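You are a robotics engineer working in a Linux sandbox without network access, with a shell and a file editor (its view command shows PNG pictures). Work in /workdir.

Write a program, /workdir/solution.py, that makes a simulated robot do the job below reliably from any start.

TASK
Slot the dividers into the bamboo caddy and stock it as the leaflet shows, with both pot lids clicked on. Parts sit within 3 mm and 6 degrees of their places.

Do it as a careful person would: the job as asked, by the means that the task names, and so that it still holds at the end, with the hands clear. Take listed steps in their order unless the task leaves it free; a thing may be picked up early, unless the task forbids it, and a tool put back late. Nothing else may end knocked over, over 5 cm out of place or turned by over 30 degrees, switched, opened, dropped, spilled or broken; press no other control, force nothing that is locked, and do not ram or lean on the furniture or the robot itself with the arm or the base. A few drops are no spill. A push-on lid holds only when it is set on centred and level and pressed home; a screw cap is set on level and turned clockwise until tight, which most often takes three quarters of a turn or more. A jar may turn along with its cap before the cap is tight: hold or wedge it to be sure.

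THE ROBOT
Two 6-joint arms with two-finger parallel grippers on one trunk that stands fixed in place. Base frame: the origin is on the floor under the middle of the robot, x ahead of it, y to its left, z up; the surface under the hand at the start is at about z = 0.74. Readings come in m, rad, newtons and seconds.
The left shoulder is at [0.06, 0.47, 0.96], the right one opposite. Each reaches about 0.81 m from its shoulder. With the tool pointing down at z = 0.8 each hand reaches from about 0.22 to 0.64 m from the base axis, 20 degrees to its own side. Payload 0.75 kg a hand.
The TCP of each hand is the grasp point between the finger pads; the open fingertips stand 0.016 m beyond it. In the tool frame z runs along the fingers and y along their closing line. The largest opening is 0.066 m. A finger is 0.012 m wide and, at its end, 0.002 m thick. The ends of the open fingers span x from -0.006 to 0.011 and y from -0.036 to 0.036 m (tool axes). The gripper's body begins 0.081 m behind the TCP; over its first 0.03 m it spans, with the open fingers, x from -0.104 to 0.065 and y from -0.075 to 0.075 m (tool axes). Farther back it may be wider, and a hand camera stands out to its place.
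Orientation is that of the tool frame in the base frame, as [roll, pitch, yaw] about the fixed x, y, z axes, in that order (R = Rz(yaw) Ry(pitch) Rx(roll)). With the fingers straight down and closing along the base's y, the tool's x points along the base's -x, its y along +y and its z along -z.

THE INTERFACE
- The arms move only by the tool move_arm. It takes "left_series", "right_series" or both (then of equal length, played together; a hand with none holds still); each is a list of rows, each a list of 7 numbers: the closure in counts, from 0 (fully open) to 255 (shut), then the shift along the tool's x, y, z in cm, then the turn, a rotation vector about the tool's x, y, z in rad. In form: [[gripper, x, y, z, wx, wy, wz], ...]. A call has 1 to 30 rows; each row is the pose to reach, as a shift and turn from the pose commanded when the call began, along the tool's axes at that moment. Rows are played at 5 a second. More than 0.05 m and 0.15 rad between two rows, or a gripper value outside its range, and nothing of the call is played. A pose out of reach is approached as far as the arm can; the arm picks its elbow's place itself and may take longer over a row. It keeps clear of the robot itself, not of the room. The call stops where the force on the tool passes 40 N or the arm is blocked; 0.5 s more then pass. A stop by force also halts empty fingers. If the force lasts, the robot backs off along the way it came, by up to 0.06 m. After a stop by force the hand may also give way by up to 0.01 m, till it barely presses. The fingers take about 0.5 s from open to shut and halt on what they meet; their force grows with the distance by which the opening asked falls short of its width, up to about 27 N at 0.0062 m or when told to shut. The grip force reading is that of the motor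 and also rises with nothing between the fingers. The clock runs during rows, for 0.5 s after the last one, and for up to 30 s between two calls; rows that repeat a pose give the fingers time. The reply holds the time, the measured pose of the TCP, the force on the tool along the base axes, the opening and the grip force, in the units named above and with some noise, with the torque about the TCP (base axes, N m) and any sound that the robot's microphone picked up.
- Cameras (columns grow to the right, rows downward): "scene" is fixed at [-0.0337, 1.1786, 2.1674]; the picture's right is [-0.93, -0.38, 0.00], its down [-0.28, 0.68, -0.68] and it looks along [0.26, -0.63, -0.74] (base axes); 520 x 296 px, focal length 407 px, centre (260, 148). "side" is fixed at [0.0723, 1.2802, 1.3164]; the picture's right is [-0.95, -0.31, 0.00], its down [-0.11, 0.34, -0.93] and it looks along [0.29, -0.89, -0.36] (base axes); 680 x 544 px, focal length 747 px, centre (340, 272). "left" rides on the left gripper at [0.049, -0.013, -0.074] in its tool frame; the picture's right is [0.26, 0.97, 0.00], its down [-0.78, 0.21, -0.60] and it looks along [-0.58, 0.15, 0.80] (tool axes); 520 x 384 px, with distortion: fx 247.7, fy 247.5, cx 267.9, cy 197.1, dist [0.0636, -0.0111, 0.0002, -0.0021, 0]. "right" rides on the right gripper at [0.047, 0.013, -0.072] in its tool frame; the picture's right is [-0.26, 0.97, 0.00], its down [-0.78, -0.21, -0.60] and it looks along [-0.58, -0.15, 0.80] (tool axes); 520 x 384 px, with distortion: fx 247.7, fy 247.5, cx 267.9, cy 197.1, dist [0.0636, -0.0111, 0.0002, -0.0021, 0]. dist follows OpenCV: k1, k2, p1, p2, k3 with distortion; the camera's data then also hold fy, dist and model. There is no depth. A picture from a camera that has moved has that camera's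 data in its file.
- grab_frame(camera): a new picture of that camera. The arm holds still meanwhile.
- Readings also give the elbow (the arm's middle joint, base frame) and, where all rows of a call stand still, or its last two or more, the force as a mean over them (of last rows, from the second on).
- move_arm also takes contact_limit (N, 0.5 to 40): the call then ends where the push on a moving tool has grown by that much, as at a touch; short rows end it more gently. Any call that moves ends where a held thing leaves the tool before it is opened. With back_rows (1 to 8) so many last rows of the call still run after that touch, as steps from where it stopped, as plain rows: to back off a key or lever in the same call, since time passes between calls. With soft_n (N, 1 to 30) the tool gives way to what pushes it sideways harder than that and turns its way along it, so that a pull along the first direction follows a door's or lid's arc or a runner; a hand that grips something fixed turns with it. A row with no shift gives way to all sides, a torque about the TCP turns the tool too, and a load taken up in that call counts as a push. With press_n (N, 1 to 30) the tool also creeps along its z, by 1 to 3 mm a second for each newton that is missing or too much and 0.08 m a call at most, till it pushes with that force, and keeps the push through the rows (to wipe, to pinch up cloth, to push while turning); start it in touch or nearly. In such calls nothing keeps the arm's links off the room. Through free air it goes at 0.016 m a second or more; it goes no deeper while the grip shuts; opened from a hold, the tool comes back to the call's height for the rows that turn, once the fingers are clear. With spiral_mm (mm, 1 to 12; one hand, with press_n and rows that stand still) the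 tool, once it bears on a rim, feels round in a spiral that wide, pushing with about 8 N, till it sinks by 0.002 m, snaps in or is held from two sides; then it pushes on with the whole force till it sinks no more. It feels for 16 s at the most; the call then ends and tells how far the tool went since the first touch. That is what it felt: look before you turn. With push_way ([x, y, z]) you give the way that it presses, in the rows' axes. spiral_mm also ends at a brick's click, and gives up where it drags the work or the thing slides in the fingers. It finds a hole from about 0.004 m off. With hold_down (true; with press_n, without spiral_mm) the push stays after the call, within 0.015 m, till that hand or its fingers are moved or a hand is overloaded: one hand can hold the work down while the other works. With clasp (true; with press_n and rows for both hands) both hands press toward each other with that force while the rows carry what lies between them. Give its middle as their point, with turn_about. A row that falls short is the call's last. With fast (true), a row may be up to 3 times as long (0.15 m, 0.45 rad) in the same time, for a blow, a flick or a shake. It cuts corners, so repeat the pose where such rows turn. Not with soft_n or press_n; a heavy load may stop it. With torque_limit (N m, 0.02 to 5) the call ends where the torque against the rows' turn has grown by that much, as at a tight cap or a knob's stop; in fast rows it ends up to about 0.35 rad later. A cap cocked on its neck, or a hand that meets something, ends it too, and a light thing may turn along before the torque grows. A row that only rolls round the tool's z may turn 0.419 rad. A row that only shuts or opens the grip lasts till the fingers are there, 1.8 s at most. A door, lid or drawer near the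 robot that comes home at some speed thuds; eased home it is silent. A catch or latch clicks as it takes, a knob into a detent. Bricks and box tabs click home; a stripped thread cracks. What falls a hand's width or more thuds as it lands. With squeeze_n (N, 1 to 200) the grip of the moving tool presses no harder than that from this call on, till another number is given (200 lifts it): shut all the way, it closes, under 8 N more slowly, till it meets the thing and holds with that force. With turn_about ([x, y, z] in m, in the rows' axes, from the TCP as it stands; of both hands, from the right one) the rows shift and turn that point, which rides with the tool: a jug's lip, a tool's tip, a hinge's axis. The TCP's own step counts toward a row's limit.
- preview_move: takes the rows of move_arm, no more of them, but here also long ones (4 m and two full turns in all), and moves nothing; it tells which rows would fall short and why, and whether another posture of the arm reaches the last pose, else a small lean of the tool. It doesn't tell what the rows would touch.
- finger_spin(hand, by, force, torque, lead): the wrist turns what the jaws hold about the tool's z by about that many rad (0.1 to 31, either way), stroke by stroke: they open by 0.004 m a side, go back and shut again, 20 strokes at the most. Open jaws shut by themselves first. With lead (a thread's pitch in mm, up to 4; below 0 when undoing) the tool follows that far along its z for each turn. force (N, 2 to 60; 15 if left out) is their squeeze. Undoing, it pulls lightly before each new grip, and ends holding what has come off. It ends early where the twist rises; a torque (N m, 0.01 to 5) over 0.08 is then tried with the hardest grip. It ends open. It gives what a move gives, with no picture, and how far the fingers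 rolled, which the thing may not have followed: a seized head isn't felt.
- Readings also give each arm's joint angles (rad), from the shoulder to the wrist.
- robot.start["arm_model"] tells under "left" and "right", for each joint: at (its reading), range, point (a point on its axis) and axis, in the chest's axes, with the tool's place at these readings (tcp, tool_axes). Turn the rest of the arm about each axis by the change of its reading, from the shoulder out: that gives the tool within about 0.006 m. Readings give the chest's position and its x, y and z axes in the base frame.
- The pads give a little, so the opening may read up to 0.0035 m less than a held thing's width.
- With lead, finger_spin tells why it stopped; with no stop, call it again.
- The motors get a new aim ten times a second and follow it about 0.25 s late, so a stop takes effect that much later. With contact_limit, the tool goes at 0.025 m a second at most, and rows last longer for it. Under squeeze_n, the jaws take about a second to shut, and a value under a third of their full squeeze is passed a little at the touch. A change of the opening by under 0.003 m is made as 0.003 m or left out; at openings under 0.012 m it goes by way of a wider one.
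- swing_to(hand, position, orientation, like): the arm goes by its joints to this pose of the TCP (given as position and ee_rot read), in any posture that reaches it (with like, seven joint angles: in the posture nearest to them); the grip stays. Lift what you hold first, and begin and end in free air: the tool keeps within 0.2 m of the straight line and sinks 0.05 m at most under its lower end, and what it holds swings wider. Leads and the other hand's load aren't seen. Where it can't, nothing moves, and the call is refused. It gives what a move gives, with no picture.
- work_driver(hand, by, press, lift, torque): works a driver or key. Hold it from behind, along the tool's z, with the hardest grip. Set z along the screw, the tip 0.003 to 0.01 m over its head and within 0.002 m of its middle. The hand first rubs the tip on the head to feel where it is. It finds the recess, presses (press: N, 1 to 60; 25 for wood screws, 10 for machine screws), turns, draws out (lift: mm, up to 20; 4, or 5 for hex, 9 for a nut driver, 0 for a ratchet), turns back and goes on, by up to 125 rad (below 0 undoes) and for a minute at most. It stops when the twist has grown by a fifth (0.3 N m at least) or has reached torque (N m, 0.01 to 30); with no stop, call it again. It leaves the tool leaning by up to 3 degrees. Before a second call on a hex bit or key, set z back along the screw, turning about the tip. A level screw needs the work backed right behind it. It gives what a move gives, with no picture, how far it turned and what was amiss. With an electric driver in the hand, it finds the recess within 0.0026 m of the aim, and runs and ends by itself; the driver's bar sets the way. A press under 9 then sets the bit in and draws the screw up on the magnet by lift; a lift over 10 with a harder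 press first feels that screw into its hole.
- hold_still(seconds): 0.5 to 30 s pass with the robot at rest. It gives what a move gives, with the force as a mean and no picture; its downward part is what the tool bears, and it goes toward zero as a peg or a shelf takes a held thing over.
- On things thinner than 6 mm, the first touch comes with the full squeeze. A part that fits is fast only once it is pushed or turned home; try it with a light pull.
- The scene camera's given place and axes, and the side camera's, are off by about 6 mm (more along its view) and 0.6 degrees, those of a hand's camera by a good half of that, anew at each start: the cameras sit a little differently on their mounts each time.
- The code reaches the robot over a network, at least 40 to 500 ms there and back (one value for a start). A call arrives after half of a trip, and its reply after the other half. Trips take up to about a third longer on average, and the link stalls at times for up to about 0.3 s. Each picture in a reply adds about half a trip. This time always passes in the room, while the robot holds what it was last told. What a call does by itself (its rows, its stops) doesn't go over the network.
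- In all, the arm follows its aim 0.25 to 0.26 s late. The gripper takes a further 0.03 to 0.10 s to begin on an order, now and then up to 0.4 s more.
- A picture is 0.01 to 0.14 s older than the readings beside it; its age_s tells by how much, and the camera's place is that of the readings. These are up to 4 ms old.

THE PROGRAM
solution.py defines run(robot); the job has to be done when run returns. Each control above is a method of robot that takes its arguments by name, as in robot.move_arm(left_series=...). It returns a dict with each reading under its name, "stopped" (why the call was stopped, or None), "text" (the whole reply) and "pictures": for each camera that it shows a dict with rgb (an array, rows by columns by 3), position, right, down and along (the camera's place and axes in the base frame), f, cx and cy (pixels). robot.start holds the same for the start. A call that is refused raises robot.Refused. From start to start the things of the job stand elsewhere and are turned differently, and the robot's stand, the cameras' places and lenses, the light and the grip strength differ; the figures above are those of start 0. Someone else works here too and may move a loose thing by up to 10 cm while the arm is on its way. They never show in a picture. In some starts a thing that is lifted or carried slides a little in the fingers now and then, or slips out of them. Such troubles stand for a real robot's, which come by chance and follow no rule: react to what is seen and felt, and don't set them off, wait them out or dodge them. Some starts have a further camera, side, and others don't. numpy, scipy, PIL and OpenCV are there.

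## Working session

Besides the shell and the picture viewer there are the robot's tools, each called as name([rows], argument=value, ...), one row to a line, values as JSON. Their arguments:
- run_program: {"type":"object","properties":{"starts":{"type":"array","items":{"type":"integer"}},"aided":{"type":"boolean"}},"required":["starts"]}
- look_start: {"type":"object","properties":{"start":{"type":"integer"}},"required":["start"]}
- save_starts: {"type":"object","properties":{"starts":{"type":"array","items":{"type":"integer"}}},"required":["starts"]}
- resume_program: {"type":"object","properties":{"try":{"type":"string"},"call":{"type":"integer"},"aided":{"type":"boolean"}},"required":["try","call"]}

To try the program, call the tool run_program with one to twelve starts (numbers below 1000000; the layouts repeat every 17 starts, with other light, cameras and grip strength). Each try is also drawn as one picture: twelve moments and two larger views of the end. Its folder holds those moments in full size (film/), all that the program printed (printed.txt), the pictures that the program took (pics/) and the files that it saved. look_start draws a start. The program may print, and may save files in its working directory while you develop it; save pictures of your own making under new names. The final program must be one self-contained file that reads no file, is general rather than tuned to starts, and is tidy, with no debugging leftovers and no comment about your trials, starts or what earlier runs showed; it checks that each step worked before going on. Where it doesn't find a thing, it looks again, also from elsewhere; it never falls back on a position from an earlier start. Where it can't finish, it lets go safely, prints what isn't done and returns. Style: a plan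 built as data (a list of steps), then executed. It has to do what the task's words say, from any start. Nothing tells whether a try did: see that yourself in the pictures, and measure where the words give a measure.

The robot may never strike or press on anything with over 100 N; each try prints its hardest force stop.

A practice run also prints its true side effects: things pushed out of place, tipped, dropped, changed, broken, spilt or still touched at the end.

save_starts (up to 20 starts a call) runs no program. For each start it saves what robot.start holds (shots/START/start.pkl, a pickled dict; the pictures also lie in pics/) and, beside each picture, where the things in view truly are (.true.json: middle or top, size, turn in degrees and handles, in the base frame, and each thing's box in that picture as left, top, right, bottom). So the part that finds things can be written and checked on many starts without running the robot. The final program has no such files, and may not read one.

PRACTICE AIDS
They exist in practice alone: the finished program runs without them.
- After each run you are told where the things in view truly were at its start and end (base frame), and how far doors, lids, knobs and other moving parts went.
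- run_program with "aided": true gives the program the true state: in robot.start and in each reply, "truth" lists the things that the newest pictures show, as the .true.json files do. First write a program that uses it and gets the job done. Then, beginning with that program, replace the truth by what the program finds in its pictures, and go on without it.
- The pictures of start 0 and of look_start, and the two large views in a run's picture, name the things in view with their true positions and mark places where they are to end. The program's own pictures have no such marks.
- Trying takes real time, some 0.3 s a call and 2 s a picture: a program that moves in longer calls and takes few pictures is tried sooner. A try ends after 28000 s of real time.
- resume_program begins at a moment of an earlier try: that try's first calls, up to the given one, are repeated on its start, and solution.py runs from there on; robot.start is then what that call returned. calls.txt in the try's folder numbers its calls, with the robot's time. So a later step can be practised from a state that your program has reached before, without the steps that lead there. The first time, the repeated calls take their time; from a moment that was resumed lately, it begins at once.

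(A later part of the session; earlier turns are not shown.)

```bash
cd /workdir && sed -n 535,680p runs/027_start71/log.txt | cut -c1-220; cat dev/ov.py
```

```text
  look 178 r shampoo=41 swabpot=79 | rel [0.9 0.0 0.3 0.0 0.0 -0.5] | err [-5.7 0.9 0.3] tilt 0 z [8.0 66.0]
  look 179 l swabpot=97 | rel [0.7 0.2 0.2 0.0 0.0 -0.5] | err [-5.7 1.3 0.3] tilt 0 z [8.0 66.0]
PICK pad pot left tilt 30 ^ [-5.5 -1.5 60.9] call 782 t 1709.6
  look 180 l padpot=99 | err [-8.1 2.2 -0.3] tilt 0 z [0.0 58.0]
    reach z=86.6 [0.6 1.4 0.9 -0.4 0.0 -0.2] F [-13  10   3]
  look 181 l padpot=100 | err [-8.5 2.3 -0.2] tilt 0 z [0.0 58.0]
    reach z=76.7 [0.4 1.4 0.5 -0.5 -0.0 -0.0] F [ 3 -2  5]
    trim 3
    reach z=65.7 [0.0 -0.3 0.6 0.0 -0.1 0.0] F [-6  5  4]
    reach z=60.7 [0.7 1.6 -0.8 -0.5 -0.0 0.0] F [ 2 -2  5]
    fingers -> 39.0 9.5
PLACE pad pot caddy [76.5 -25.5 8.0] call 799
    reach z=80.4 [-3.0 -0.7 -0.7 0.1 -0.8 0.1] F [ 7 -5 -9]
   text: heard: thud stopped in row 10 (left hand): the held thing left the tool; the commanded pose is now the measured one
## Trying again, as the left arm was stopped: stopped in row 10 (left hand): the held thing left the tool; the commanded pose is now the measured one.
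SEARCH pad pot call 801
    guess padpot L 64 lean 88 [568.4 317.4 756.9]
    guess padpot L 83 lean 91 [568.4 317.9 757.1]
  found [572.6 346.6 758.0] call 812
PICK pad pot left tilt 90 ^ [0.0 8.0 13.5] call 812 t 1785.1
  look 182 l padpot=91 | err [-9.1 4.8 -3.1] tilt 90 z [-8.0 48.0]
    reach z=51.4 [-2.2 2.2 1.7 -0.5 -0.5 -0.3] F [ 4 -1  4]
  look 183 l padpot=86 | err [-8.9 4.1 -2.9] tilt 90 z [-8.0 48.0]
    reach z=41.6 [-0.9 1.0 1.6 0.1 -0.0 -0.1] F [-5  1  4]
    trim 2
    reach z=30.6 [0.9 -1.1 -1.6 0.3 0.0 -0.2] F [-2  0  4]
    reach z=25.6 [0.9 -1.1 -1.6 0.3 -0.0 -0.2] F [-1  0  4]
    fingers -> 39.1 9.5
HANDOVER pad pot call 824
    reach z=45.4 [-1.8 0.3 1.6 -0.1 0.0 0.1] F [  8  -2 -10]
  look 184 l padpot=55 hand [-0.1 2.0 0.5 0.2] | err [-9.4 4.0 -1.2] tilt 90 z [10.0 65.0]
  look 185 r padpot=69 hand [-0.8 1.0 1.1 0.6] | err [-6.0 1.7 0.4] tilt 131 z [222.0 302.0]
  look 186 l padpot=87 hand [-0.1 2.2 1.9 0.7] | err [-6.0 0.2 1.3] tilt 131 z [222.0 302.0]
    reach z=330.4 [1.7 1.8 -0.6 0.1 0.6 -0.1] F [ -8 -10  -4]
  look 187 r padpot=87 hand [0.2 2.5 1.3 0.8] | err [-5.6 0.9 1.2] tilt 131 z [222.0 303.0]
    reach z=301.2 [1.0 0.8 -1.5 -0.3 0.0 -0.3] F [ -8 -10  -2]
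  look 188 r padpot=81 hand [0.3 2.7 1.0 0.9] | err [-5.5 1.3 0.9] tilt 131 z [222.0 303.0]
    reach z=294.3 [3.1 0.5 -1.2 -0.1 0.8 -0.5] F [-4 -5  2]
    trim 1
    reach z=287.0 [1.4 0.4 -0.5 -0.1 0.3 0.4] F [-10 -11  -2]
    reach z=283.6 [-0.1 0.6 -0.7 -0.1 -0.0 -0.6] F [ -8 -10  -1]
    fingers -> 39.4 9.5
    reach z=333.3 [-2.8 0.1 -1.5 0.2 -0.7 0.1] F [ 1 -1 -8]
  HANDED call 846
PLACE pad pot None [320.0 -160.0 740.0] call 846
    reach z=304.1 [-1.7 -0.8 1.7 0.5 -0.3 -0.1] F [ 1  1 -9]
  look 189 r padpot=70 | rel [6.2 1.5 23.0 -0.2 -0.9 0.6] hand [0.1 -0.1 -0.8 -0.1] | err [-5.1 2.2 -1.0] tilt 179 z [23.0 82.0]
  look 190 l padpot=87 | rel [5.1 1.1 23.5 -0.2 -0.7 0.6] hand [0.0 -0.1 -0.5 -0.1] | err [-5.5 1.2 -0.5] tilt 179 z [23.0 82.0]
    reach z=6.0 [3.1 0.3 0.9 0.0 -0.6 -0.3] F [0 2 5]
    dip 7.7 went 7.3 [-5 -6  4]
  look 191 l padpot=89 | rel [-1.4 -2.0 -0.1 -1.1 0.3 -0.4] hand [0.0 -1.4 -0.2 -0.1] | err [-5.8 0.1 -0.1] tilt 180 z [0.0 58.0]
  LETGO drop 0
    reach z=85.4 [-0.6 1.8 3.8 0.2 0.2 -0.2] F [ 0  2 -9]
  look 192 r padpot=78 | rel [-1.2 -1.1 -0.1 -0.0 0.0 -0.4] | err [-6.1 0.4 -0.1] tilt 180 z [0.0 58.0]
  look 193 l padpot=90 | rel [-1.3 -1.3 -0.2 -0.0 0.0 -0.4] | err [-6.0 0.2 -0.1] tilt 180 z [0.0 58.0]
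PICK pad pot left tilt 37 ^ [1.8 6.8 60.4] call 863 t 1925.1
  look 194 l padpot=81 | err [-5.7 0.1 -0.1] tilt 180 z [0.0 58.0]
    reach z=86.3 [-2.8 -0.6 2.7 0.1 -0.3 0.3] F [-9 24  3]
  look 195 l padpot=74 | err [-5.4 -0.3 -0.2] tilt 180 z [0.0 58.0]
    reach z=76.2 [-0.3 -0.5 -0.5 -0.1 -0.2 0.3] F [-4 13  4]
    trim 1
    reach z=65.2 [0.6 -0.4 -0.2 -0.2 -0.0 0.2] F [-3 10  5]
    reach z=60.2 [-0.8 0.6 0.5 -0.4 -0.2 -0.2] F [-6 15  6]
    fingers -> 39.6 10.3
PLACE pad pot caddy [76.5 -25.5 8.0] call 876
    reach z=80.0 [1.6 0.2 -0.1 -0.1 0.2 0.2] F [  6 -22  -9]
  look 196 l padpot=70 | rel [3.1 -2.9 57.7 -0.8 0.2 0.2] hand [-0.1 -0.4 -0.2 0.1] | err [-7.2 2.0 -1.2] tilt 180 z [67.0 126.0]
  look 197 r padpot=72 | rel [3.2 -3.6 58.0 -1.5 0.3 0.2] hand [-0.1 -1.1 -0.1 0.2] | err [-6.0 1.9 -0.9] tilt 180 z [67.0 126.0]
    reach z=51.1 [0.4 1.8 -3.2 0.3 0.0 -0.7] F [-16  16   1]
    trim 1
    dip 8.8 went 6.1 [-5  6  2]
    reach z=35.1 [-0.1 -0.4 -0.5 0.1 0.3 0.1] F [-7  8  3]
  look 198 r padpot=68 | rel [1.1 2.4 26.7 2.3 -0.4 0.1] hand [0.8 1.7 0.0 -0.4] | err [-8.4 2.8 -1.2] tilt 179 z [35.0 95.0]
    reach z=21.1 [0.0 -1.2 1.2 -0.2 0.1 -0.0] F [ 4 -3  5]
    trim 3
  look 199 r padpot=63 | rel [-0.8 -2.2 13.7 -1.8 0.4 -0.2] hand [0.3 0.0 0.9 -0.0] | err [-7.2 2.1 -0.2] tilt 179 z [21.0 81.0]
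  LETGO drop 9
    reach z=106.7 [0.7 -0.0 -1.7 -0.1 0.3 0.1] F [ 8 -8 -6]
  look 200 l padpot=80 | rel [-0.1 -1.7 0.0 -0.0 0.0 -0.2] | err [-7.4 2.8 0.1] tilt 180 z [8.0 66.0]
  look 201 r padpot=65 | rel [-0.2 -1.7 -0.1 -0.0 0.0 -0.2] | err [-7.6 2.5 -0.0] tilt 180 z [8.0 66.0]
PICK lid 1 right tilt 22 ^ [-3.0 -3.0 31.6] call 898 t 2003.4
  look 202 r lid1=100 | err [-7.0 1.8 -0.0] tilt 0 z [0.0 28.0]
    reach z=57.6 [-0.4 2.0 1.7 -0.1 -0.1 -0.2] F [-10 -16   4]
  look 203 r lid1=100 | err [-6.9 1.7 -0.0] tilt 0 z [0.0 28.0]
    reach z=47.6 [0.8 -1.9 -1.2 0.1 0.1 0.2] F [ -8 -15   5]
    trim 2
    reach z=36.6 [-1.0 -0.5 -0.3 0.1 -0.6 0.1] F [ -9 -16   4]
    reach z=31.6 [-0.6 -1.2 0.8 0.1 -0.7 -0.1] F [ -8 -17   5]
    fingers -> 15.1 33.0
PLACE lid 1 swab pot [0.0 0.0 51.0] call 913
    reach z=51.3 [1.3 -1.5 -2.7 0.4 0.1 0.3] F [ 8 11 -8]
  look 204 r shortd2=28 lid1=86 | rel [7.0 1.4 32.1 0.1 -0.8 -0.5] hand [1.2 1.4 1.6 -0.1] | err [-6.0 2.6 1.2] tilt 1 z [90.0 119.0]
  look 205 l lid1=91 | rel [6.8 1.3 31.8 0.1 -0.8 -0.5] hand [1.2 1.4 1.3 -0.0] | err [-6.1 2.8 0.9] tilt 1 z [90.0 119.0]
    reach z=73.2 [0.3 2.1 2.1 0.6 0.1 1.7] F [1 3 5]
    trim 2
  look 206 l lid1=91 | rel [0.8 1.3 10.1 0.7 -0.4 1.9] hand [1.3 1.6 0.8 -0.4] | err [-5.6 2.3 0.2] tilt 0 z [69.0 97.0]
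    dip 7.3 went 7.5 [ 0 -1  4]
  look 207 l lid1=95 | rel [-1.9 0.3 2.7 -0.3 0.3 2.0] hand [1.3 1.5 0.9 -0.1] | err [-6.2 2.3 -0.2] tilt 0 z [62.0 90.0]
   text: heard: snap
    press 5 [-1.2 -0.3 -1.9] [0.8, 0.2, 11.7] [-1.7 -0.4 -3.1] [11.9, 10.6, 15.8] [-1.2 -0.5 -2.8] [-10.2, -9.5, 2.9]
  LETGO drop 0
    reach z=114.4 [1.0 -0.8 -0.8 0.2 0.1 0.2] F [ 0  0 -8]
  look 208 r shortd2=33 | rel [-1.5 1.3 26.0 -0.1 0.7 -0.4] hand [1.3 1.5 0.9 -0.1] | err [-7.1 4.4 26.1] tilt 0 z [59.0 87.0]
  look 209 l  | rel [-1.5 1.3 25.9 -0.1 0.7 -0.3] hand [1.3 1.6 0.8 -0.1] | err [-7.1 4.5 26.1] tilt 0 z [59.0 87.0]
PICK lid 2 left tilt 30 ^ [-5.6 -1.5 31.4] call 936 t 2085.9
  look 210 l lid2=100 | err [-8.8 2.8 -0.1] tilt 0 z [0.0 28.0]
    reach z=57.3 [0.3 2.1 -0.8 -0.3 0.0 -0.4] F [-16   8   6]
  look 211 l lid2=100 | err [-8.8 2.9 -0.0] tilt 0 z [0.0 28.0]
    reach z=47.3 [1.3 0.4 0.4 0.2 0.5 -0.2] F [-12   6   5]
    trim 1
    reach z=36.3 [0.5 -0.4 -0.0 0.1 -0.1 -0.0] F [-9  4  5]
    reach z=31.3 [1.4 1.7 -1.2 -0.5 -0.1 -0.1] F [-4  2  5]
    fingers -> 15.1 33.2
PLACE lid 2 pad pot [0.0 0.0 51.0] call 950
    reach z=53.2 [-1.8 0.2 0.9 -0.0 -0.3 0.2] F [ 6 -2 -9]
  look 212 l lid2=80 | rel [-1.4 1.4 29.8 0.1 0.7 0.1] hand [0.5 0.4 0.8 0.5] | err [-6.1 1.6 -0.5] tilt 2 z [88.0 117.0]
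  look 213 r lid2=87 | rel [-1.2 1.6 29.5 0.2 0.3 0.1] hand [0.5 0.5 0.5 0.2] | err [-6.4 1.4 0.2] tilt 2 z [88.0 117.0]
    reach z=72.7 [-0.6 -0.2 -1.7 -0.1 0.6 -0.3] F [-2  4  6]
    trim 11
  look 214 r lid2=95 | rel [1.9 -0.0 11.4 0.3 -1.8 -0.2] hand [0.8 0.5 -0.2 -1.0] | err [-7.4 1.9 -0.9] tilt 2 z [70.0 100.0]
    trim 10
  look 215 r lid2=100 | rel [1.3 0.0 10.8 0.2 -1.1 1.1] hand [1.1 0.6 -0.6 -1.7] | err [-6.8 1.5 -0.5] tilt 1 z [70.0 99.0]
    trim 0
  look 216 r lid2=100 | rel [1.5 0.0 10.7 0.4 -1.5 1.1] hand [1.2 0.7 -0.7 -2.2] | err [-6.8 1.5 -0.6] tilt 1 z [70.0 99.0]
    dip 8.1 went 4.5 [-3  2  4]
  look 217 r lid2=88 | rel [0.1 0.0 6.7 0.0 -0.4 1.2] hand [1.0 0.7 -0.3 -1.4] | err [-6.6 1.6 -0.7] tilt 1 z [66.0 95.0]
    reach z=77.7 [-0.5 0.3 -0.8 -0.1 -0.5 1.5] F [ 14 -14  -5]
  look 218 l lid2=95 | rel [-0.6 0.4 19.2 -0.3 -0.0 1.6] hand [0.8 0.7 0.8 -0.8] | err [-7.0 1.4 -0.2] tilt 1 z [77.0 106.0]
  look 219 r lid2=67 | rel [-0.4 0.3 19.1 -0.3 -0.0 1.6] hand [0.9 0.7 0.7 -0.9] | err [-6.9 1.4 -0.2] tilt 1 z [77.0 106.0]
    reach z=72.7 [-0.1 0.1 -0.4 -0.1 -0.0 1.1] F [-4  3  5]
    trim 1
  look 220 r lid2=88 | rel [1.3 -0.6 8.4 0.2 -0.7 0.4] hand [1.3 0.8 -0.1 -1.5] | err [-7.1 1.8 -1.0] tilt 1 z [68.0 97.0]
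    trim 2
  look 221 r lid2=91 | rel [0.7 -0.2 10.4 0.3 -0.9 1.3] hand [1.4 0.8 -0.4 -2.4] | err [-7.4 1.6 -1.0] tilt 1 z [70.0 99.0]
    dip 7.6 went 4.2 [-14  14   4]
  look 222 r lid2=91 | rel [-0.1 0.7 6.5 0.2 -0.3 1.5] hand [1.4 0.8 -0.1 -1.9] | err [-6.4 1.4 -0.9] tilt 1 z [66.0 95.0]
    reach z=77.7 [-0.6 -1.1 -0.4 -0.1 -0.2 0.9] F [ 13 -14  -5]
  look 223 l lid2=97 | rel [-0.9 -1.3 19.6 -0.5 1.0 1.0] hand [0.9 0.7 1.1 -0.7] | err [-7.1 1.2 0.2] tilt 1 z [78.0 106.0]
  look 224 r lid2=69 | rel [-0.9 -1.2 19.4 -0.4 0.6 1.0] hand [1.1 0.7 0.8 -1.1] | err [-7.0 1.2 -0.0] tilt 1 z [78.0 106.0]
    reach z=72.7 [0.8 0.1 1.9 -0.0 0.3 1.1] F [-2  2  5]
    trim 7
  look 225 r lid2=100 | rel [1.6 1.3 8.6 0.3 -1.0 1.4] hand [1.5 0.8 0.1 -2.0] | err [-6.7 1.9 -0.8] tilt 1 z [68.0 97.0]
    trim 1
  look 226 r lid2=95 | rel [1.3 1.3 8.2 0.4 -1.1 1.7] hand [1.5 0.8 -0.5 -2.1] | err [-6.9 1.2 -1.2] tilt 1 z [68.0 97.0]
    dip 5.5 went 2.6 [-6  4  7]
  look 227 r lid2=95 | rel [-0.4 1.7 6.1 0.4 -0.3 1.7] hand [1.7 0.9 -0.1 -1.8] | err [-6.9 1.3 -1.4] tilt 1 z [66.0 94.0]
from lib import *
def restore(w,snap):
    w.state,w.cov=snap[0].copy(),snap[1].copy();T={t.name:t for t in w.things}
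    if len(snap[2])<len(w.things):
        k=len(w.things)-len(snap[2]);names=snap[5] if len(snap)>5 else None
        for n in('swab pot','pad pot')[:k]: T[n].kind,T[n].shape='closed pot',closed_pot(T[n].colour)
        w.things[:]=[t for t in w.things if t.name in names] if names else w.things[:-k]
    for t,(b,c) in zip(w.things,snap[2]): t.base=b;t.carrier=T.get(c,c)
    w.joints,w.pictured=dict(snap[3]),dict(snap[4]);return T
def getlook(run,n,after=True):
    d,b,a=pickle.load(open(glob.glob(f'/workdir/runs/{run}*/ov/{n:03d}.pkl')[0],'rb'));v=View.__new__(View);v.__dict__.update(d);v.rgb=v.rgb.astype(np.float32)
    v.hand=Thing("fingers","fingers","hand",fingers(round(d['hand']/MM,1)),base=np.eye(4),carrier=v.side)
    B=d['blinds'];v.blinds=[Thing('robot','robot','hand',sh,base=x) for sh,x in zip((PLATFORM,HAND_BODY,fingers(round(B[3]/MM))),B)]
    w=World(make_things());T=restore(w,a if after else b);return w,T,v
if __name__=='__main__':
    run=sys.argv[1];k=float(os.environ.get('K',1));ims=[];N=list(map(int,sys.argv[2:]));box=eval(os.environ.get('BOX','0,520,0,384'))
    for n in N:
        w,T,v=getlook(run,n);im=draw(w,v,None,k,130) if not os.environ.get('RAW') else cv2.resize(np.clip(v.rgb[...,::-1]*130,0,255).astype(np.uint8),None,fx=k,fy=k,interpolation=cv2.INTER_CUBIC)
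        x0,x1,y0,y1=(int(b*k) for b in box);ims.append(im[y0:y1,x0:x1])
    mont(ims,'/workdir/pics/a.png',min(len(N),max(1,int(1900/ims[0].shape[1]))),N)
```

```bash
cd /workdir/dev && RAW=1 K=1.2 python ov.py 027_start71 180 182 184 185 187 194 && cat ../src/c_vision.py | sed -n 1,250p
```

```text
# ---------------------------------------------------------------- pictures

OPPONENT = np.array([[1, 1, 1], [1, -1, 0], [0.5, 0.5, -1]], np.float32).T * np.float32([1 / 3, 1, 1])
GRID = 4 * MM
GRID_X, GRID_Y = np.meshgrid(np.arange(0.1, 0.95, GRID), np.arange(-0.72, 0.72, GRID))


def tones(rgb):
    """Brightness and two hue values, all logarithmic and zero for the table."""
    return np.log((np.maximum(rgb, 0) + 0.08) / 1.08).astype(np.float32) @ OPPONENT


def hue_gap(seen, expected, noise):
    """Squared difference of hue and saturation, in units of what light and noise do to them."""
    strength = length(expected[..., 1:])
    way = unit(expected[..., 1:] + 1e-6)
    gap = seen[..., 1:] - expected[..., 1:]
    paler = (gap * way).sum(-1) / (noise + 0.18 * strength)
    other = (gap[..., 0] * way[..., 1] - gap[..., 1] * way[..., 0]) / (noise + 0.03 * strength)
    return paler ** 2 + other ** 2


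def camera_pose(picture):
    axes = np.array([picture["right"], picture["down"], picture["along"]]).T
    return frame(picture["position"], Rotation.from_matrix(axes).as_rotvec())


class View:
    """A hand camera's picture, freed from distortion and scaled to the table's colour."""

    def __init__(self, side, picture, mount, opening, blinds):
        self.side, self.mount, self.blinds = side, mount, blinds
        self.hand = Thing("fingers", "fingers", "hand", fingers(round(opening / MM, 1)), base=np.eye(4), carrier=side)
        camera = camera_pose(picture)
        self.joints = backward(side, camera @ inverse(mount))
        self.lens = np.array([[picture["f"], 0, picture["cx"] - 0.5],
                              [0, picture.get("fy", picture["f"]), picture["cy"] - 0.5], [0, 0, 1]])
        self.size = picture["rgb"].shape[1::-1]
        maps = cv2.initUndistortRectifyMap(self.lens, np.array(picture.get("dist", np.zeros(5)), float), None,
                                           self.lens, self.size, cv2.CV_32FC1)
        self.rgb = cv2.remap(picture["rgb"].astype(np.float32), *maps, cv2.INTER_CUBIC)
        self.framed = cv2.erode(cv2.remap(np.ones(self.size[::-1], np.uint8), *maps, cv2.INTER_NEAREST),
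                                np.ones((5, 5)), borderValue=0) > 0
        self.clear = self.framed & ~self.outline(self.hand.shape, inverse(mount), margin=8)
        self.rgb /= self.table_colour(camera)

    def project(self, points):
        image = points @ self.lens.T
        return image[..., :2] / np.maximum(image[..., 2:], 1e-3)

    def rays(self, pixels):
        return np.concatenate([pixels, np.ones(pixels.shape[:-1] + (1,))], -1) @ inverse(self.lens).T

    def outline(self, shape, pose, margin):
        """The pixels that a shape covers, at a pose in the camera's frame."""
        mask = np.zeros(self.size[::-1], np.uint8)
        for solid in shape.solids:
            points = place(pose, solid.edges[:, 0])
            points = points[points[:, Z] > 4 * MM]
            if len(points) > 2:
                cv2.fillConvexPoly(mask, cv2.convexHull(self.project(points).astype(np.int32)), 1)
        return cv2.dilate(mask, np.ones((2 * margin + 1,) * 2)) > 0

    def sample(self, image, pixels):
        pixels = pixels.astype(np.float32)
        return cv2.remap(image.astype(np.float32), pixels[..., 0], pixels[..., 1], cv2.INTER_LINEAR)

    def table_colour(self, camera):
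        """The median of the grey pixels where the table should be."""
        rows, columns = np.nonzero(self.clear[::4, ::4])
        rays = self.rays(4 * np.stack([columns, rows], -1)) @ camera[:3, :3].T
        spots = camera[:3, 3] + rays * (TABLE_Z - camera[Z, 3]) / np.minimum(rays[:, Z:], -1e-3)
        rgb = self.rgb[4 * rows, 4 * columns]
        grey = (np.ptp(rgb, axis=1) < 0.25 * rgb.max(1)) & (rgb.max(1) > 45)
        on_top = grey & (np.abs(spots[:, :2] - (0.45, 0)) < (0.22, 0.58)).all(1)
        return np.median(rgb[on_top if on_top.sum() > 100 else grey if grey.any() else ...], 0)

    def likeness(self, colour):
        """How much each pixel looks like a colour, from 0 to 1; print is brighter or more colourful than the table."""
        seen = tones(cv2.GaussianBlur(self.rgb, (0, 0), 0.8))
        if colour == "print":
            return np.clip((np.maximum(seen[..., 0], length(seen[..., 1:])) - 0.08) / 0.11, 0, 1)
        expected = tones(np.array(COLOURS[colour]))
        brighter = seen[..., 0] - expected[0]
        odd = np.maximum(brighter - 0.15, -brighter - (0.35 if colour == "white" else 0.7)).clip(0) / 0.08
        return np.exp(-0.25 * (hue_gap(seen, expected, 0.014) + odd ** 2)).astype(np.float32)

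    def from_above(self, image, camera, height, fine=1):
        """An image of this view laid onto the level grid at a height, with so many pixels to a cell."""
        pitch, first = GRID / fine, (1 / fine - 1) * GRID / 2
        cells = np.array([[pitch, 0, GRID_X.min() + first], [0, pitch, GRID_Y.min() + first],
                          [0, 0, height], [0, 0, 1]])
        size = tuple(fine * n for n in GRID_X.shape[::-1])
        return cv2.warpPerspective(image.astype(np.float32), self.lens @ inverse(camera)[:3] @ cells, size,
                                   flags=cv2.INTER_LINEAR | cv2.WARP_INVERSE_MAP)


# --------------------------------------------------- what the robot believes

# Standard deviations: of an arm's model (offset, sag and wobble of the joints, the camera's mount) ...
JOINT_OFFSET = np.array([1, 1, 1, 4, 4, 4]) * DEG
JOINT_SAG = np.array([0, 1.5, 1.5, 3, 3, 3]) * DEG
JOINT_WOBBLE = np.array([0.06, 0.06, 0.06, 0.12, 0.12, 0.12]) * DEG
MOUNT_ERROR = np.array([3 * MM, 3 * MM, 6 * MM, 0.2 * DEG, 0.2 * DEG, 0.35 * DEG])


def spread(flat, height, lean, yaw):
    """Standard deviations of a pose, from mm and degrees."""
    return np.array([flat * MM, flat * MM, height * MM, lean * DEG, lean * DEG, yaw * DEG])


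# ... and of what one picture tells about a thing that is NEAR, however many edges it shows.
PICTURE_ERROR = spread(0.15, 0.3, 0.2, 0.1)
NEAR = 0.2
TRIALS = np.random.default_rng(0).normal(size=(3000, 6))
SIDE_STEP = 2
TELLING = np.array([0.15, 1, 1])  # brightness tells less about an edge than hue does
GLIMPSED, SEEN, WELL_SEEN = 0.3, 0.4, 0.62  # shares of a thing's edges that a picture bears out
ROUND = ("bottle", "pot", "closed pot", "lid")


@dataclass(eq=False)
class Thing:
    name: str
    kind: str
    colour: str
    shape: Shape
    slot: slice = None      # its error's place in the filter's state
    base: np.ndarray = None  # its pose in its carrier's frame; None until it is found
    carrier: object = None   # None for the table, a side for that hand, or another thing
    last: np.ndarray = field(default_factory=lambda: on_table(0.4, 0))  # its pose when it was lost


def hand_parts(tool, opening):
    """A hand's body and its fingers, as things."""
    return [Thing("robot", "robot", "hand", shape, base=tool) for shape in (HAND_BODY, fingers(round(opening / MM)))]


class Edges:
    """The visible edges of one thing in one picture, and the picture's own edges near them."""

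    def __init__(self, view, thing, poses, up, doubt):
        pose = poses[thing]
        local = thing.shape.edges
        point = place(pose, local[:, 0])
        step, first, second = np.moveaxis(local[:, 1:] @ pose[:3, :3].T, 1, 0)
        front = [(normal * point).sum(1) < 0 for normal in (first, second)]
        pixel = view.project(point)
        tangent = view.project(point + step) - pixel
        keep = (front[0] != front[1]) | (front[0] & front[1] & ((first * second).sum(1) < 0.6))
        keep &= (point[:, Z] > 0.02) & (pixel > 0).all(1) & (pixel < np.array(view.size) - 1).all(1)
        keep &= np.arange(len(point)) * 0.618034 % 1 < length(tangent) / 4
        if thing.kind == "fingers":
            keep &= local[:, 0, Z] > -0.02
        elif thing.carrier not in SIDES and up @ pose[:3, Z] > 0.9:
            keep &= local[:, 0, Z] > 3 * MM
        local, point, pixel, tangent = local[keep, 0], point[keep], pixel[keep], unit(tangent[keep])
        across = tangent[:, ::-1] * (1, -1)

        offsets = np.array([0, -SIDE_STEP, SIDE_STEP])[:, None, None]
        depth, colour = self.render(view.rays(pixel + offsets * across).reshape(-1, 3), poses, up)
        depth, expected = depth.reshape(3, -1), tones(colour).reshape(3, -1, 3)[1:]
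        keep = (depth[0] > point[:, Z] - 1.5 * MM) & (depth.min(0) > point[:, Z] - 0.02)
        keep &= length(expected[1] - expected[0]) > 0.12
        keep &= view.framed[pixel[:, 1].astype(int), pixel[:, 0].astype(int)]
        self.expected, self.nearby = expected[:, keep, None], (depth[1:] < point[:, Z] + 0.015)[:, keep, None]
        local, point, pixel, tangent, across = (a[keep] for a in (local, point, pixel, tangent, across))
        self.count = len(point)
        if not self.count:
            return

        pull = across * np.diag(view.lens)[:2] / point[:, Z:]
        pull = np.column_stack([pull, -(pull * point[:, :2]).sum(1) / point[:, Z]]) @ pose[:3, :3]
        self.slopes = np.hstack([pull, np.cross(local, pull)])
        self.doubt = np.sqrt(np.einsum("ni,ij,nj->n", self.slopes, doubt, self.slopes))
        self.search(view, pixel, tangent, across, fickle=thing.colour in ("black", "walnut"))

    @staticmethod
    def render(rays, poses, up):
        """Depth and shaded colour along the camera's rays."""
        depth, colour = np.full(len(rays), np.inf), np.ones(rays.shape)
        for thing, pose in poses.items():
            back = inverse(pose)
            hit, paint, normal = thing.shape.cast(back[:3, 3], rays @ back[:3, :3].T)
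            nearer = hit < depth
            depth[nearer] = hit[nearer]
            shade = 0.72 + 0.28 * normal[nearer] @ back[:3, :3] @ up
            colour[nearer] = paint[nearer] * (1 if thing.kind == "fingers" else shade[:, None])
        return depth, colour

    def search(self, view, pixel, tangent, across, fickle):
        """Find the steps in colour across each edge, and rate them against the expected colours.

        A fickle thing may look brighter or darker than its background, as gloss and shade have it.
        """
        reach = int(min(55, 3 * self.doubt.max() + 3)) + SIDE_STEP + 1
        steps = np.arange(-reach, reach + 1)
        lines = pixel[:, None] + steps[:, None] * across[:, None]
        profile = np.mean([view.sample(view.rgb, lines + k * tangent[:, None]) for k in (-1.5, 0, 1.5)], 0)
        change = length(gaussian_filter1d(profile @ OPPONENT, 0.8, axis=1, order=1) * (1, 1.3, 1.3))
        inner = np.arange(SIDE_STEP + 1, len(steps) - SIDE_STEP - 1)
        before, peak, after = (change[:, inner + k] for k in (-1, 0, 1))
        self.offsets = steps[inner] + np.clip((before - after) / (2 * (before - 2 * peak + after) - 1e-9), -0.5, 0.5)
        seen, expected = np.array([tones(profile[:, inner + k]) for k in (-SIDE_STEP, SIDE_STEP)]), self.expected
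        contrast, wanted = seen[1] - seen[0], expected[1] - expected[0]
        agreement = (contrast * wanted) @ TELLING / (wanted ** 2 @ TELLING)
        if fickle:
            agreement = np.maximum(agreement, -0.7 * agreement)
        noise = np.where(length(expected[..., 1:]) < 0.01, 0.18, 0.06)  # black and grey mirror their surroundings
        matching = np.exp(-0.12 * hue_gap(seen, expected, noise))
        as_expected = np.clip(2.5 * agreement, 0, 1) * matching.prod(0)
        other_background = 0.45 * np.clip(4 * length(contrast) - 0.5, 0, 1) * matching.prod(0, where=self.nearby)
        too_dark = expected[..., 0].max(0) - seen[..., 0].max(0)
        self.quality = (((peak >= before) & (peak > after) & (peak > 0.012))
                        * np.maximum(as_expected, other_background) * np.clip((1.4 - too_dark) / 0.3, 0, 1))
        self.distinct = (length(wanted[..., 1:]) > 0.1) | (np.abs(wanted[..., 0]) > 0.4)

    def worth(self, shifts):
        """For each of some shifts, how many edges it lays on edges of the picture."""
        blur = max(1.0, 0.2 * np.median(self.doubt))
        worth = blur * 2.5 * gaussian_filter1d(self.quality * np.where(self.distinct, 1, 1 / blur ** 2), blur, axis=1)
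        worth = np.pad(np.minimum(worth, 0.7), ((0, 0), (1, 1)))
        columns = np.clip(np.round(shifts @ self.slopes.T).astype(int) + worth.shape[1] // 2, 0, worth.shape[1] - 1)
        return worth[np.arange(self.count), columns].sum(1)

    def match(self, shift, narrowing):
        """Information and pull on the thing's pose, from the edges near where a shift would put it."""
        width = np.clip(self.doubt * narrowing, 0.7, 12)[:, None]
        weight = self.quality * np.exp(-0.5 * ((self.offsets - (self.slopes @ shift)[:, None]) / width) ** 2)
        weight *= np.where(self.distinct, 1, np.minimum(1, (1.2 / width) ** 2))
        self.support = np.average(weight.sum(1) > 0.15, weights=np.where(self.distinct[:, 0], 1, 0.4))
        weight /= (weight.sum(1, keepdims=True) + 0.25) * (1.5 * width) ** 2
        return self.slopes.T @ (self.slopes * weight.sum(1)[:, None]), self.slopes.T @ (weight * self.offsets).sum(1)


def best_guess(edges, doubt):
    """The shift, out of many within the doubt, that suits a thing's edges in some pictures best."""
    shifts = 1.2 * TRIALS @ np.linalg.cholesky(doubt + 1e-12 * np.eye(6)).T
    worth = sum(own.worth(shifts) for own in edges if own.count) / max(1, sum(own.count for own in edges))
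    return shifts[(worth - 0.004 * length(TRIALS) ** 2).argmax()]


class World:
    """The filter: poses of the things, and how each arm truly stands for given readings."""

    def __init__(self, things):
        self.things = things
        arm = np.concatenate([JOINT_OFFSET, JOINT_SAG, JOINT_WOBBLE, MOUNT_ERROR])
        self.arm_slot = {side: np.arange(24).reshape(4, 6) + 24 * i for i, side in enumerate(SIDES)}
```

View /workdir/pics/a.png

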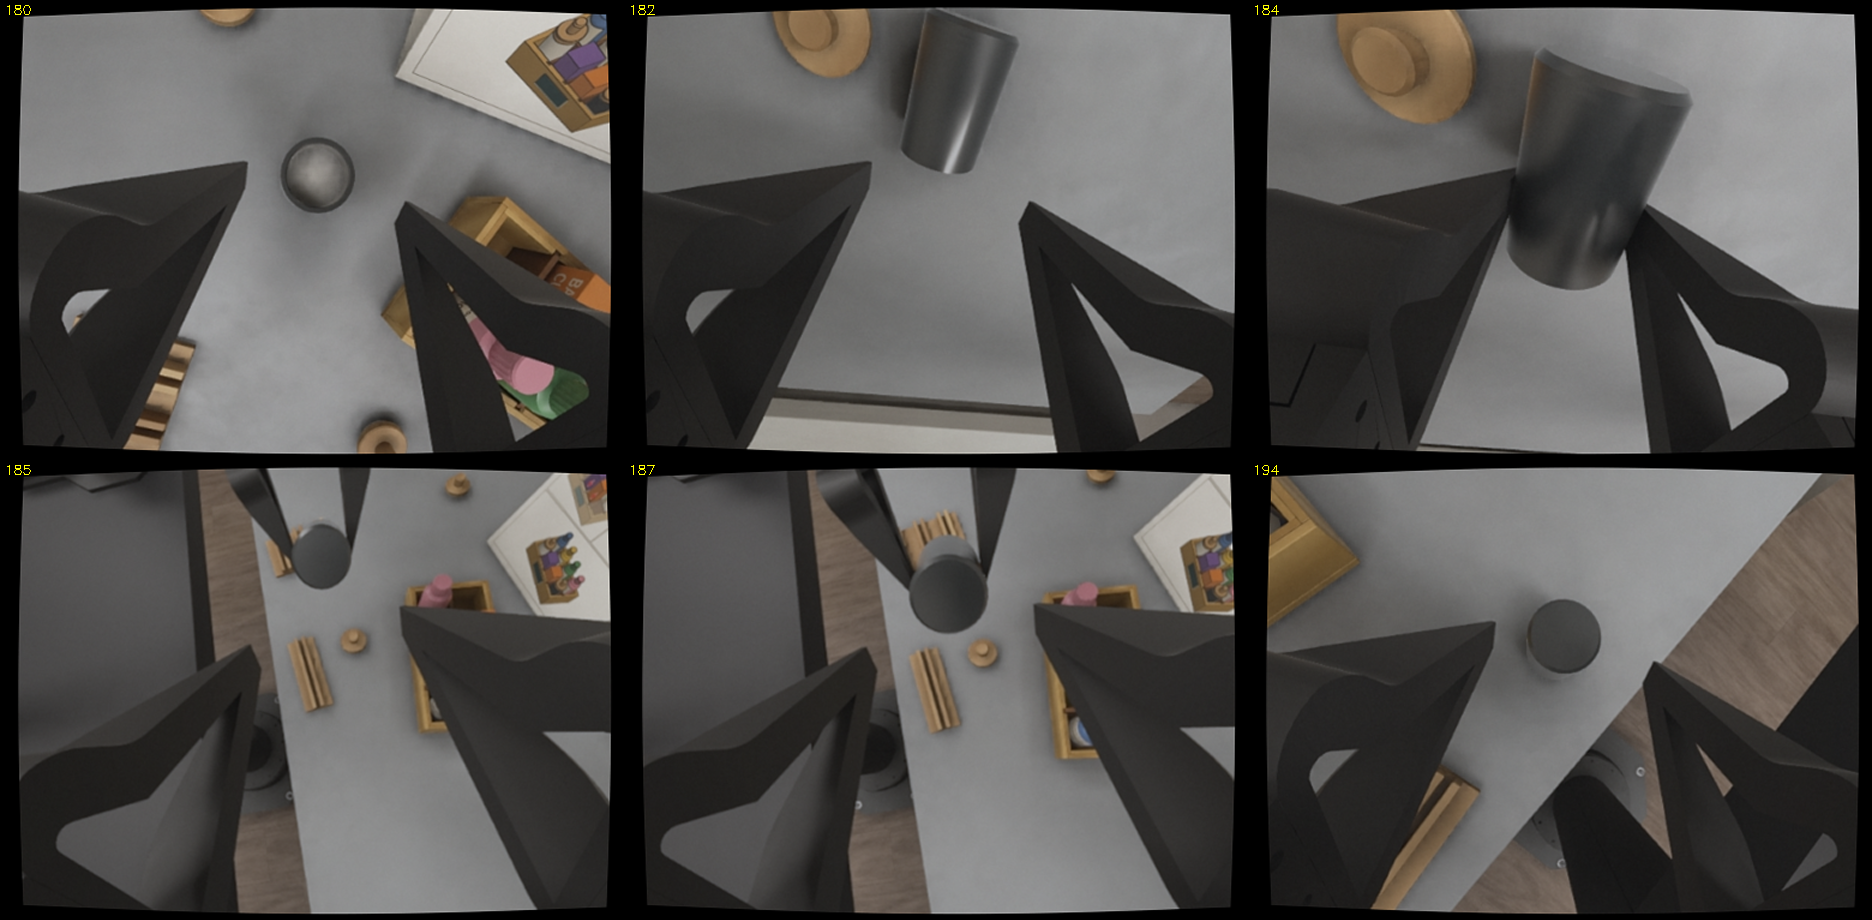

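```bash
cd /workdir && sed -n 250,470p src/c_vision.py; cat dev/lib.py | head -40; ls -d runs/*/ov | wc -l; ls runs/*/fall/*.pkl | wc -l
```

```text
        self.arm_slot = {side: np.arange(24).reshape(4, 6) + 24 * i for i, side in enumerate(SIDES)}
        for i, thing in enumerate(things):
            thing.slot = slice(48 + 6 * i, 54 + 6 * i)
        self.cov = np.diag(np.concatenate([arm, arm, np.zeros(6 * len(things))]) ** 2)
        self.state = np.zeros(len(self.cov))
        self.joints = {side: np.zeros(6) for side in SIDES}
        self.pictured, self.openings = dict(self.joints), dict.fromkeys(SIDES, 0.0)
        self.table = None

    def joint_error(self, side, joints, state=None):
        """What has to be added to the joints' readings."""
        state = self.state if state is None else state
        offset, sag, wobble, _ = np.moveaxis(state[..., self.arm_slot[side]], -2, 0)
        heights = (forward(side, joints[..., None, :] + 0.01 * np.eye(7, 6)) @ (-0.02, 0, -0.09, 1))[..., Z]
        return offset + wobble + sag * (heights[..., 6:] - heights[..., :6]) / 0.01

    def tool(self, side, joints=None, state=None):
        joints = self.joints[side] if joints is None else joints
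        return forward(side, joints + self.joint_error(side, joints, state))

    def joints_for(self, side, tool):
        """The readings at which a hand truly has a pose."""
        joints = backward(side, tool)
        return joints - self.joint_error(side, joints - self.joint_error(side, joints))

    def camera(self, view, state=None):
        state = self.state if state is None else state
        return self.tool(view.side, view.joints, state) @ view.mount @ nudge(state[..., self.arm_slot[view.side][3]])

    def local(self, thing, state=None):
        """A thing's pose in its carrier's frame."""
        state = self.state if state is None else state
        return thing.base if thing.slot is None else thing.base @ nudge(state[..., thing.slot])

    def pose(self, thing, view=None, state=None):
        own = self.local(thing, state)
        if thing.carrier in SIDES:
            return self.tool(thing.carrier, view.joints if view and view.side == thing.carrier else None, state) @ own
        return own if thing.carrier is None else self.pose(thing.carrier, view, state) @ own

    def place_on(self, carrier, pose):
        """A pose in the base frame, from one on a thing or on the table."""
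        return pose if carrier is None else self.pose(carrier) @ pose

    def knows(self, thing):
        return thing.base is not None and (not isinstance(thing.carrier, Thing) or self.knows(thing.carrier))

    def found(self):
        return [thing for thing in self.things if self.knows(thing)]

    def riders(self, thing):
        """What stands in or on a thing, directly or not."""
        direct = [other for other in self.things if other.carrier is thing and other.base is not None]
        return direct + [rider for other in direct for rider in self.riders(other)]

    def mark_table(self):
        """The table reaches at least as far as the things that stand on it: keep the outline round them."""
        corners = [place(self.pose(thing), thing.shape.corners) for thing in self.found() if thing.kind != "leaflet"]
        self.table = ConvexHull(np.concatenate(corners)[:, :2]).equations

    def blinds(self, side):
        """The parts of the robot that may be in a hand's way or view: its platform and the other hand."""
        platform = Thing("robot", "robot", "hand", PLATFORM, base=on_table(0, 0))
        return [platform] + hand_parts(self.tool(OTHER[side]), self.openings[OTHER[side]])

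    def scene(self, view, state=None):
        """Everything that a picture may show, with its pose in the camera's frame."""
        back = inverse(self.camera(view, state))
        return {thing: back @ self.pose(thing, view, state) for thing in self.found() + [view.hand] + view.blinds}

    def shows(self, view, thing, points):
        """The pixels of some points of a thing, and which of them nothing hides."""
        poses = self.scene(view)
        points = place(poses[thing], points)
        pixels = view.project(points)
        seen = (points[:, Z] > 0.02) & (view.sample(view.framed, pixels[None])[0] > 0.99)
        depth, _ = Edges.render(view.rays(pixels[seen]), poses, np.zeros(3))
        seen[seen] = depth > points[seen, Z] - 2 * MM
        return pixels, seen

    def put(self, thing, pose, doubt, carrier=None, axes=None):
        """Start the belief about a thing afresh, from a pose in the base frame."""
        holder = np.eye(4) if carrier is None else self.tool(carrier) if carrier in SIDES else self.pose(carrier)
        thing.base, thing.carrier = inverse(holder) @ pose, carrier
        self.state[thing.slot] = self.cov[thing.slot] = self.cov[:, thing.slot] = 0
        self.loosen(thing, doubt, axes)

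    def lose(self, thing):
        """Give up the belief about a thing, but remember where it was."""
        thing.last, thing.base, thing.carrier = self.pose(thing), None, None

    def turn(self, thing, angle):
        """Count a symmetric thing's yaw from another side of it."""
        change = np.eye(len(self.state))
        change[thing.slot, thing.slot] = block_diag(*[about(Z, -angle)[:3, :3]] * 2)
        thing.base = thing.base @ about(Z, angle)
        self.state, self.cov = change @ self.state, change @ self.cov @ change.T

    def loosen(self, thing, doubt, axes=None):
        """Add to the doubt about a thing's pose, along and about level axes or some given in its own frame."""
        if axes is None:
            pose = self.pose(thing)
            axes = frame(thing.shape.middle, unit(np.cross((0, 0, 1), pose[Z, :3])) * lean_of(pose))
        steps = step_of(axes @ nudge(1e-3 * np.diag(doubt)) @ inverse(axes)) * 1e3
        steps[:, 5] *= thing.kind not in ROUND
        self.cov[thing.slot, thing.slot] += steps.T @ steps

    def arrive(self, view):
        """The wobble of the last picture fades as the joints move on."""
        wobble = self.arm_slot[view.side][2]
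        left = np.exp(-length(view.joints - self.pictured[view.side]) / 0.5)
        self.pictured[view.side] = view.joints
        self.state[wobble] *= left
        self.cov[wobble] *= left
        self.cov[:, wobble] *= left
        self.cov[wobble, wobble] += (1 - left ** 2) * JOINT_WOBBLE ** 2

    def linearised(self, view, things):
        """How the things' poses, as the camera sees them, change with the state."""
        states = self.state + 1e-5 * np.eye(len(self.state) + 1, len(self.state))
        back = inverse(self.camera(view, states))
        poses = [back @ self.pose(thing, view, states) for thing in things]
        return np.vstack([step_of(inverse(pose[-1]) @ pose[:-1]).T / 1e-5 for pose in poses])

    def update(self, slopes, information, pull, slack):
        """Fold in a measurement of poses in the camera's frame, given in information form."""
        shared = self.cov @ slopes.T
        gain = shared @ inverse(np.eye(len(slopes)) + information @ (slopes @ shared + slack))
        self.state += gain @ pull
        self.cov -= gain @ information @ shared.T
        self.cov = (self.cov + self.cov.T) / 2

    def find_fingers(self, views):
        """Learn a camera's mount from the fingers, which alone stay put in all its pictures."""
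        blend = copy.copy(views[0])
        blend.rgb = np.median([view.rgb for view in views], 0)
        hand, slot = blend.hand, self.arm_slot[blend.side][3]
        for _ in range(2):
            self.cov[np.ix_(slot, slot)] = np.diag(MOUNT_ERROR ** 2)
            self.measure(blend, [hand])

    def measure(self, view, things):
        """Fit things to a picture's edges. Gives the share of edges found, for each thing in view."""
        self.arrive(view)
        support = {}
        while things:
            edges, measurement = self.fit(view, things)
            support.update({thing: found.support for thing, found in edges.items()})
            things = [thing for thing in edges if support[thing] >= SEEN]
            if things and len(things) == len(edges):
                self.update(*measurement)
                break
        return support

    def refit(self, view, thing, support, doubt, swing=0.0):
        """Fit a thing again as if it had jumped, and keep that if it explains the picture clearly better.

        The doubt about a held thing is in the tool's axes, and it may have swung between the pads.
        """
        before = thing.base, self.state.copy(), self.cov.copy()
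        thing.base = about(Y, swing) @ thing.base
        self.loosen(thing, doubt, inverse(self.local(thing)) if thing.carrier in SIDES else None)
        again = self.measure(view, [thing]).get(thing, 0)
        if again > max(support + 0.12, WELL_SEEN if swing else SEEN):
            return again
        thing.base, self.state, self.cov = before
        return support

    def fit(self, view, things):
        """Pull the things' edges onto the picture's, within an ever narrower band."""
        state, edges, measurement = self.state, {}, None
        slopes = dict(zip(things, np.split(self.linearised(view, things), len(things))))
        doubts = {thing: slopes[thing] @ self.cov @ slopes[thing].T for thing in things}
        for narrowings in (np.geomspace(0.4, 0.15, 6), np.geomspace(0.25, 0.04, 10), np.geomspace(0.06, 0.01, 6)):
            poses, up = self.scene(view, state), self.camera(view, state)[Z, :3]
            edges = {thing: Edges(view, thing, poses, up, doubts[thing]) for thing in things}
            edges = {thing: found for thing, found in edges.items() if found.count >= 15}
            if not edges:
                break
            stacked = np.vstack([slopes[thing] for thing in edges])
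            remoteness = [max(1, length(poses[thing][:3, 3]) / NEAR) for thing in edges]
            slack = np.diag(np.outer(remoteness, PICTURE_ERROR).ravel() ** 2)
            prior = stacked @ self.cov @ stacked.T + slack
            shift = start = stacked @ (state - self.state)
            if measurement is None:
                shift = np.concatenate([best_guess([edges[thing]], doubts[thing]) for thing in edges])
            for narrowing in narrowings:
                parts = [found.match(own, narrowing)
                         for found, own in zip(edges.values(), (shift - start).reshape(-1, 6))]
                information = block_diag(*[part[0] for part in parts])
                pull = np.concatenate([part[1] for part in parts]) + information @ start
                push = np.linalg.solve(np.eye(len(prior)) + information @ prior, pull)
                shift = prior @ push
            state = self.state + self.cov @ stacked.T @ push
            measurement = stacked, information, pull, slack
        return edges, measurement


def make_things():
    things = [Thing("caddy", "caddy", "bamboo", CADDY), Thing("leaflet", "leaflet", "print", LEAFLET)]
    for rest, shape, divider, slots in (("long", LONG_REST, LONG_DIVIDER, {"": 0}),
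                                        ("short", SHORT_REST, SHORT_DIVIDER, {" 1": -1, " 2": 0, " 3": 1})):
        holder = Thing(f"{rest} rest", "rest", "walnut", shape)
        things += [holder] + [Thing(f"{rest} divider{number}", "divider", "walnut", divider, carrier=holder,
                                    base=frame((0, slot * REST_PITCH * MM, REST_FLOOR * MM)))
                              for number, slot in slots.items()]
    things += [Thing(name, "bottle", colour, bottle(colour)) for name, colour in
               (("shampoo", "blue"), ("conditioner", "yellow"), ("shower gel", "green"), ("lotion", "pink"))]
    things += [Thing(name, "box", colour, carton(colour)) for name, colour in
               (("shower cap box", "purple"), ("bath cube box", "orange"))]
    things += [Thing(name, "pot", colour, pot(colour)) for name, colour in
               (("swab pot", "white"), ("pad pot", "black"))]
    return things + [Thing(f"lid {i}", "lid", "beech", LID) for i in (1, 2)]
import sys,pickle,time,glob,os
sys.path.insert(0,'/workdir/dev')
for _f in sorted(glob.glob('/workdir/src/*.py')): exec(compile(open(_f).read().replace('        self.search(view, pixel','        self.pixel=pixel;self.across=across;self.search(view, pixel').replace('        return self.slopes.T @ (self','        self.weight=weight;return self.slopes.T @ (self'),_f,'exec'))
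from mont import mont
np.set_printoptions(precision=2,suppress=True,linewidth=170)
ALIAS={'caddy':'bamboo caddy','shampoo':'mini shampoo','conditioner':'mini conditioner','shower gel':'mini shower gel','lotion':'mini lotion','pad pot':'cotton pad pot','lid':'pot lid','long rest':'slotted rest','short rest':'slotted rest'}
def tname(t): n=t.name.rstrip(' 123');return ALIAS.get(n,n)
def tpose(k): return frame([*k['centre'][:2],k['foot_top_z'][0]],(0,0,k['yaw']*DEG))
def nearest(K,t,pose):
    c=[k for k in K if k['name']==tname(t)]
    return min(c,key=lambda k:length(np.array(k['centre'][:2])-pose[:2,3])) if c else None
def load(s,run='008'):
    L,K=pickle.load(open(f'/workdir/runs/{run}_start{s}/log.pkl','rb'));M={l[1]:l[2] for l in L if l[0]=='mount'};V=[]
    for l in L:
        if l[0]=='pic': v=View(l[1],l[3],M[l[1]],.066,[Thing('robot','robot','hand',PLATFORM,base=on_table(0,0))]);v.tag=l[2];V.append(v)
    return V,K
def draw(w,v,things=None,k=1,gain=120):
    im=cv2.resize(np.clip(v.rgb[...,::-1]*gain,0,255).astype(np.uint8),None,fx=k,fy=k,interpolation=cv2.INTER_CUBIC)
    hand=v.hand;back=inverse(w.camera(v))
    poses=w.scene(v)
    for t in things or w.found()+[hand]:
        e=Edges(v,t,poses,back[:3,Z],np.zeros((6,6)))
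        if e.count:
            e.match(np.zeros(6),0)
            for p,g in zip(e.pixel,e.weight.sum(1)): cv2.circle(im,tuple(((p+.5)*k-.5).round().astype(int).tolist()),0 if k<3 else 1,(0,255,0) if g>.34 else (0,0,255),-1)
    return im
47
53
```

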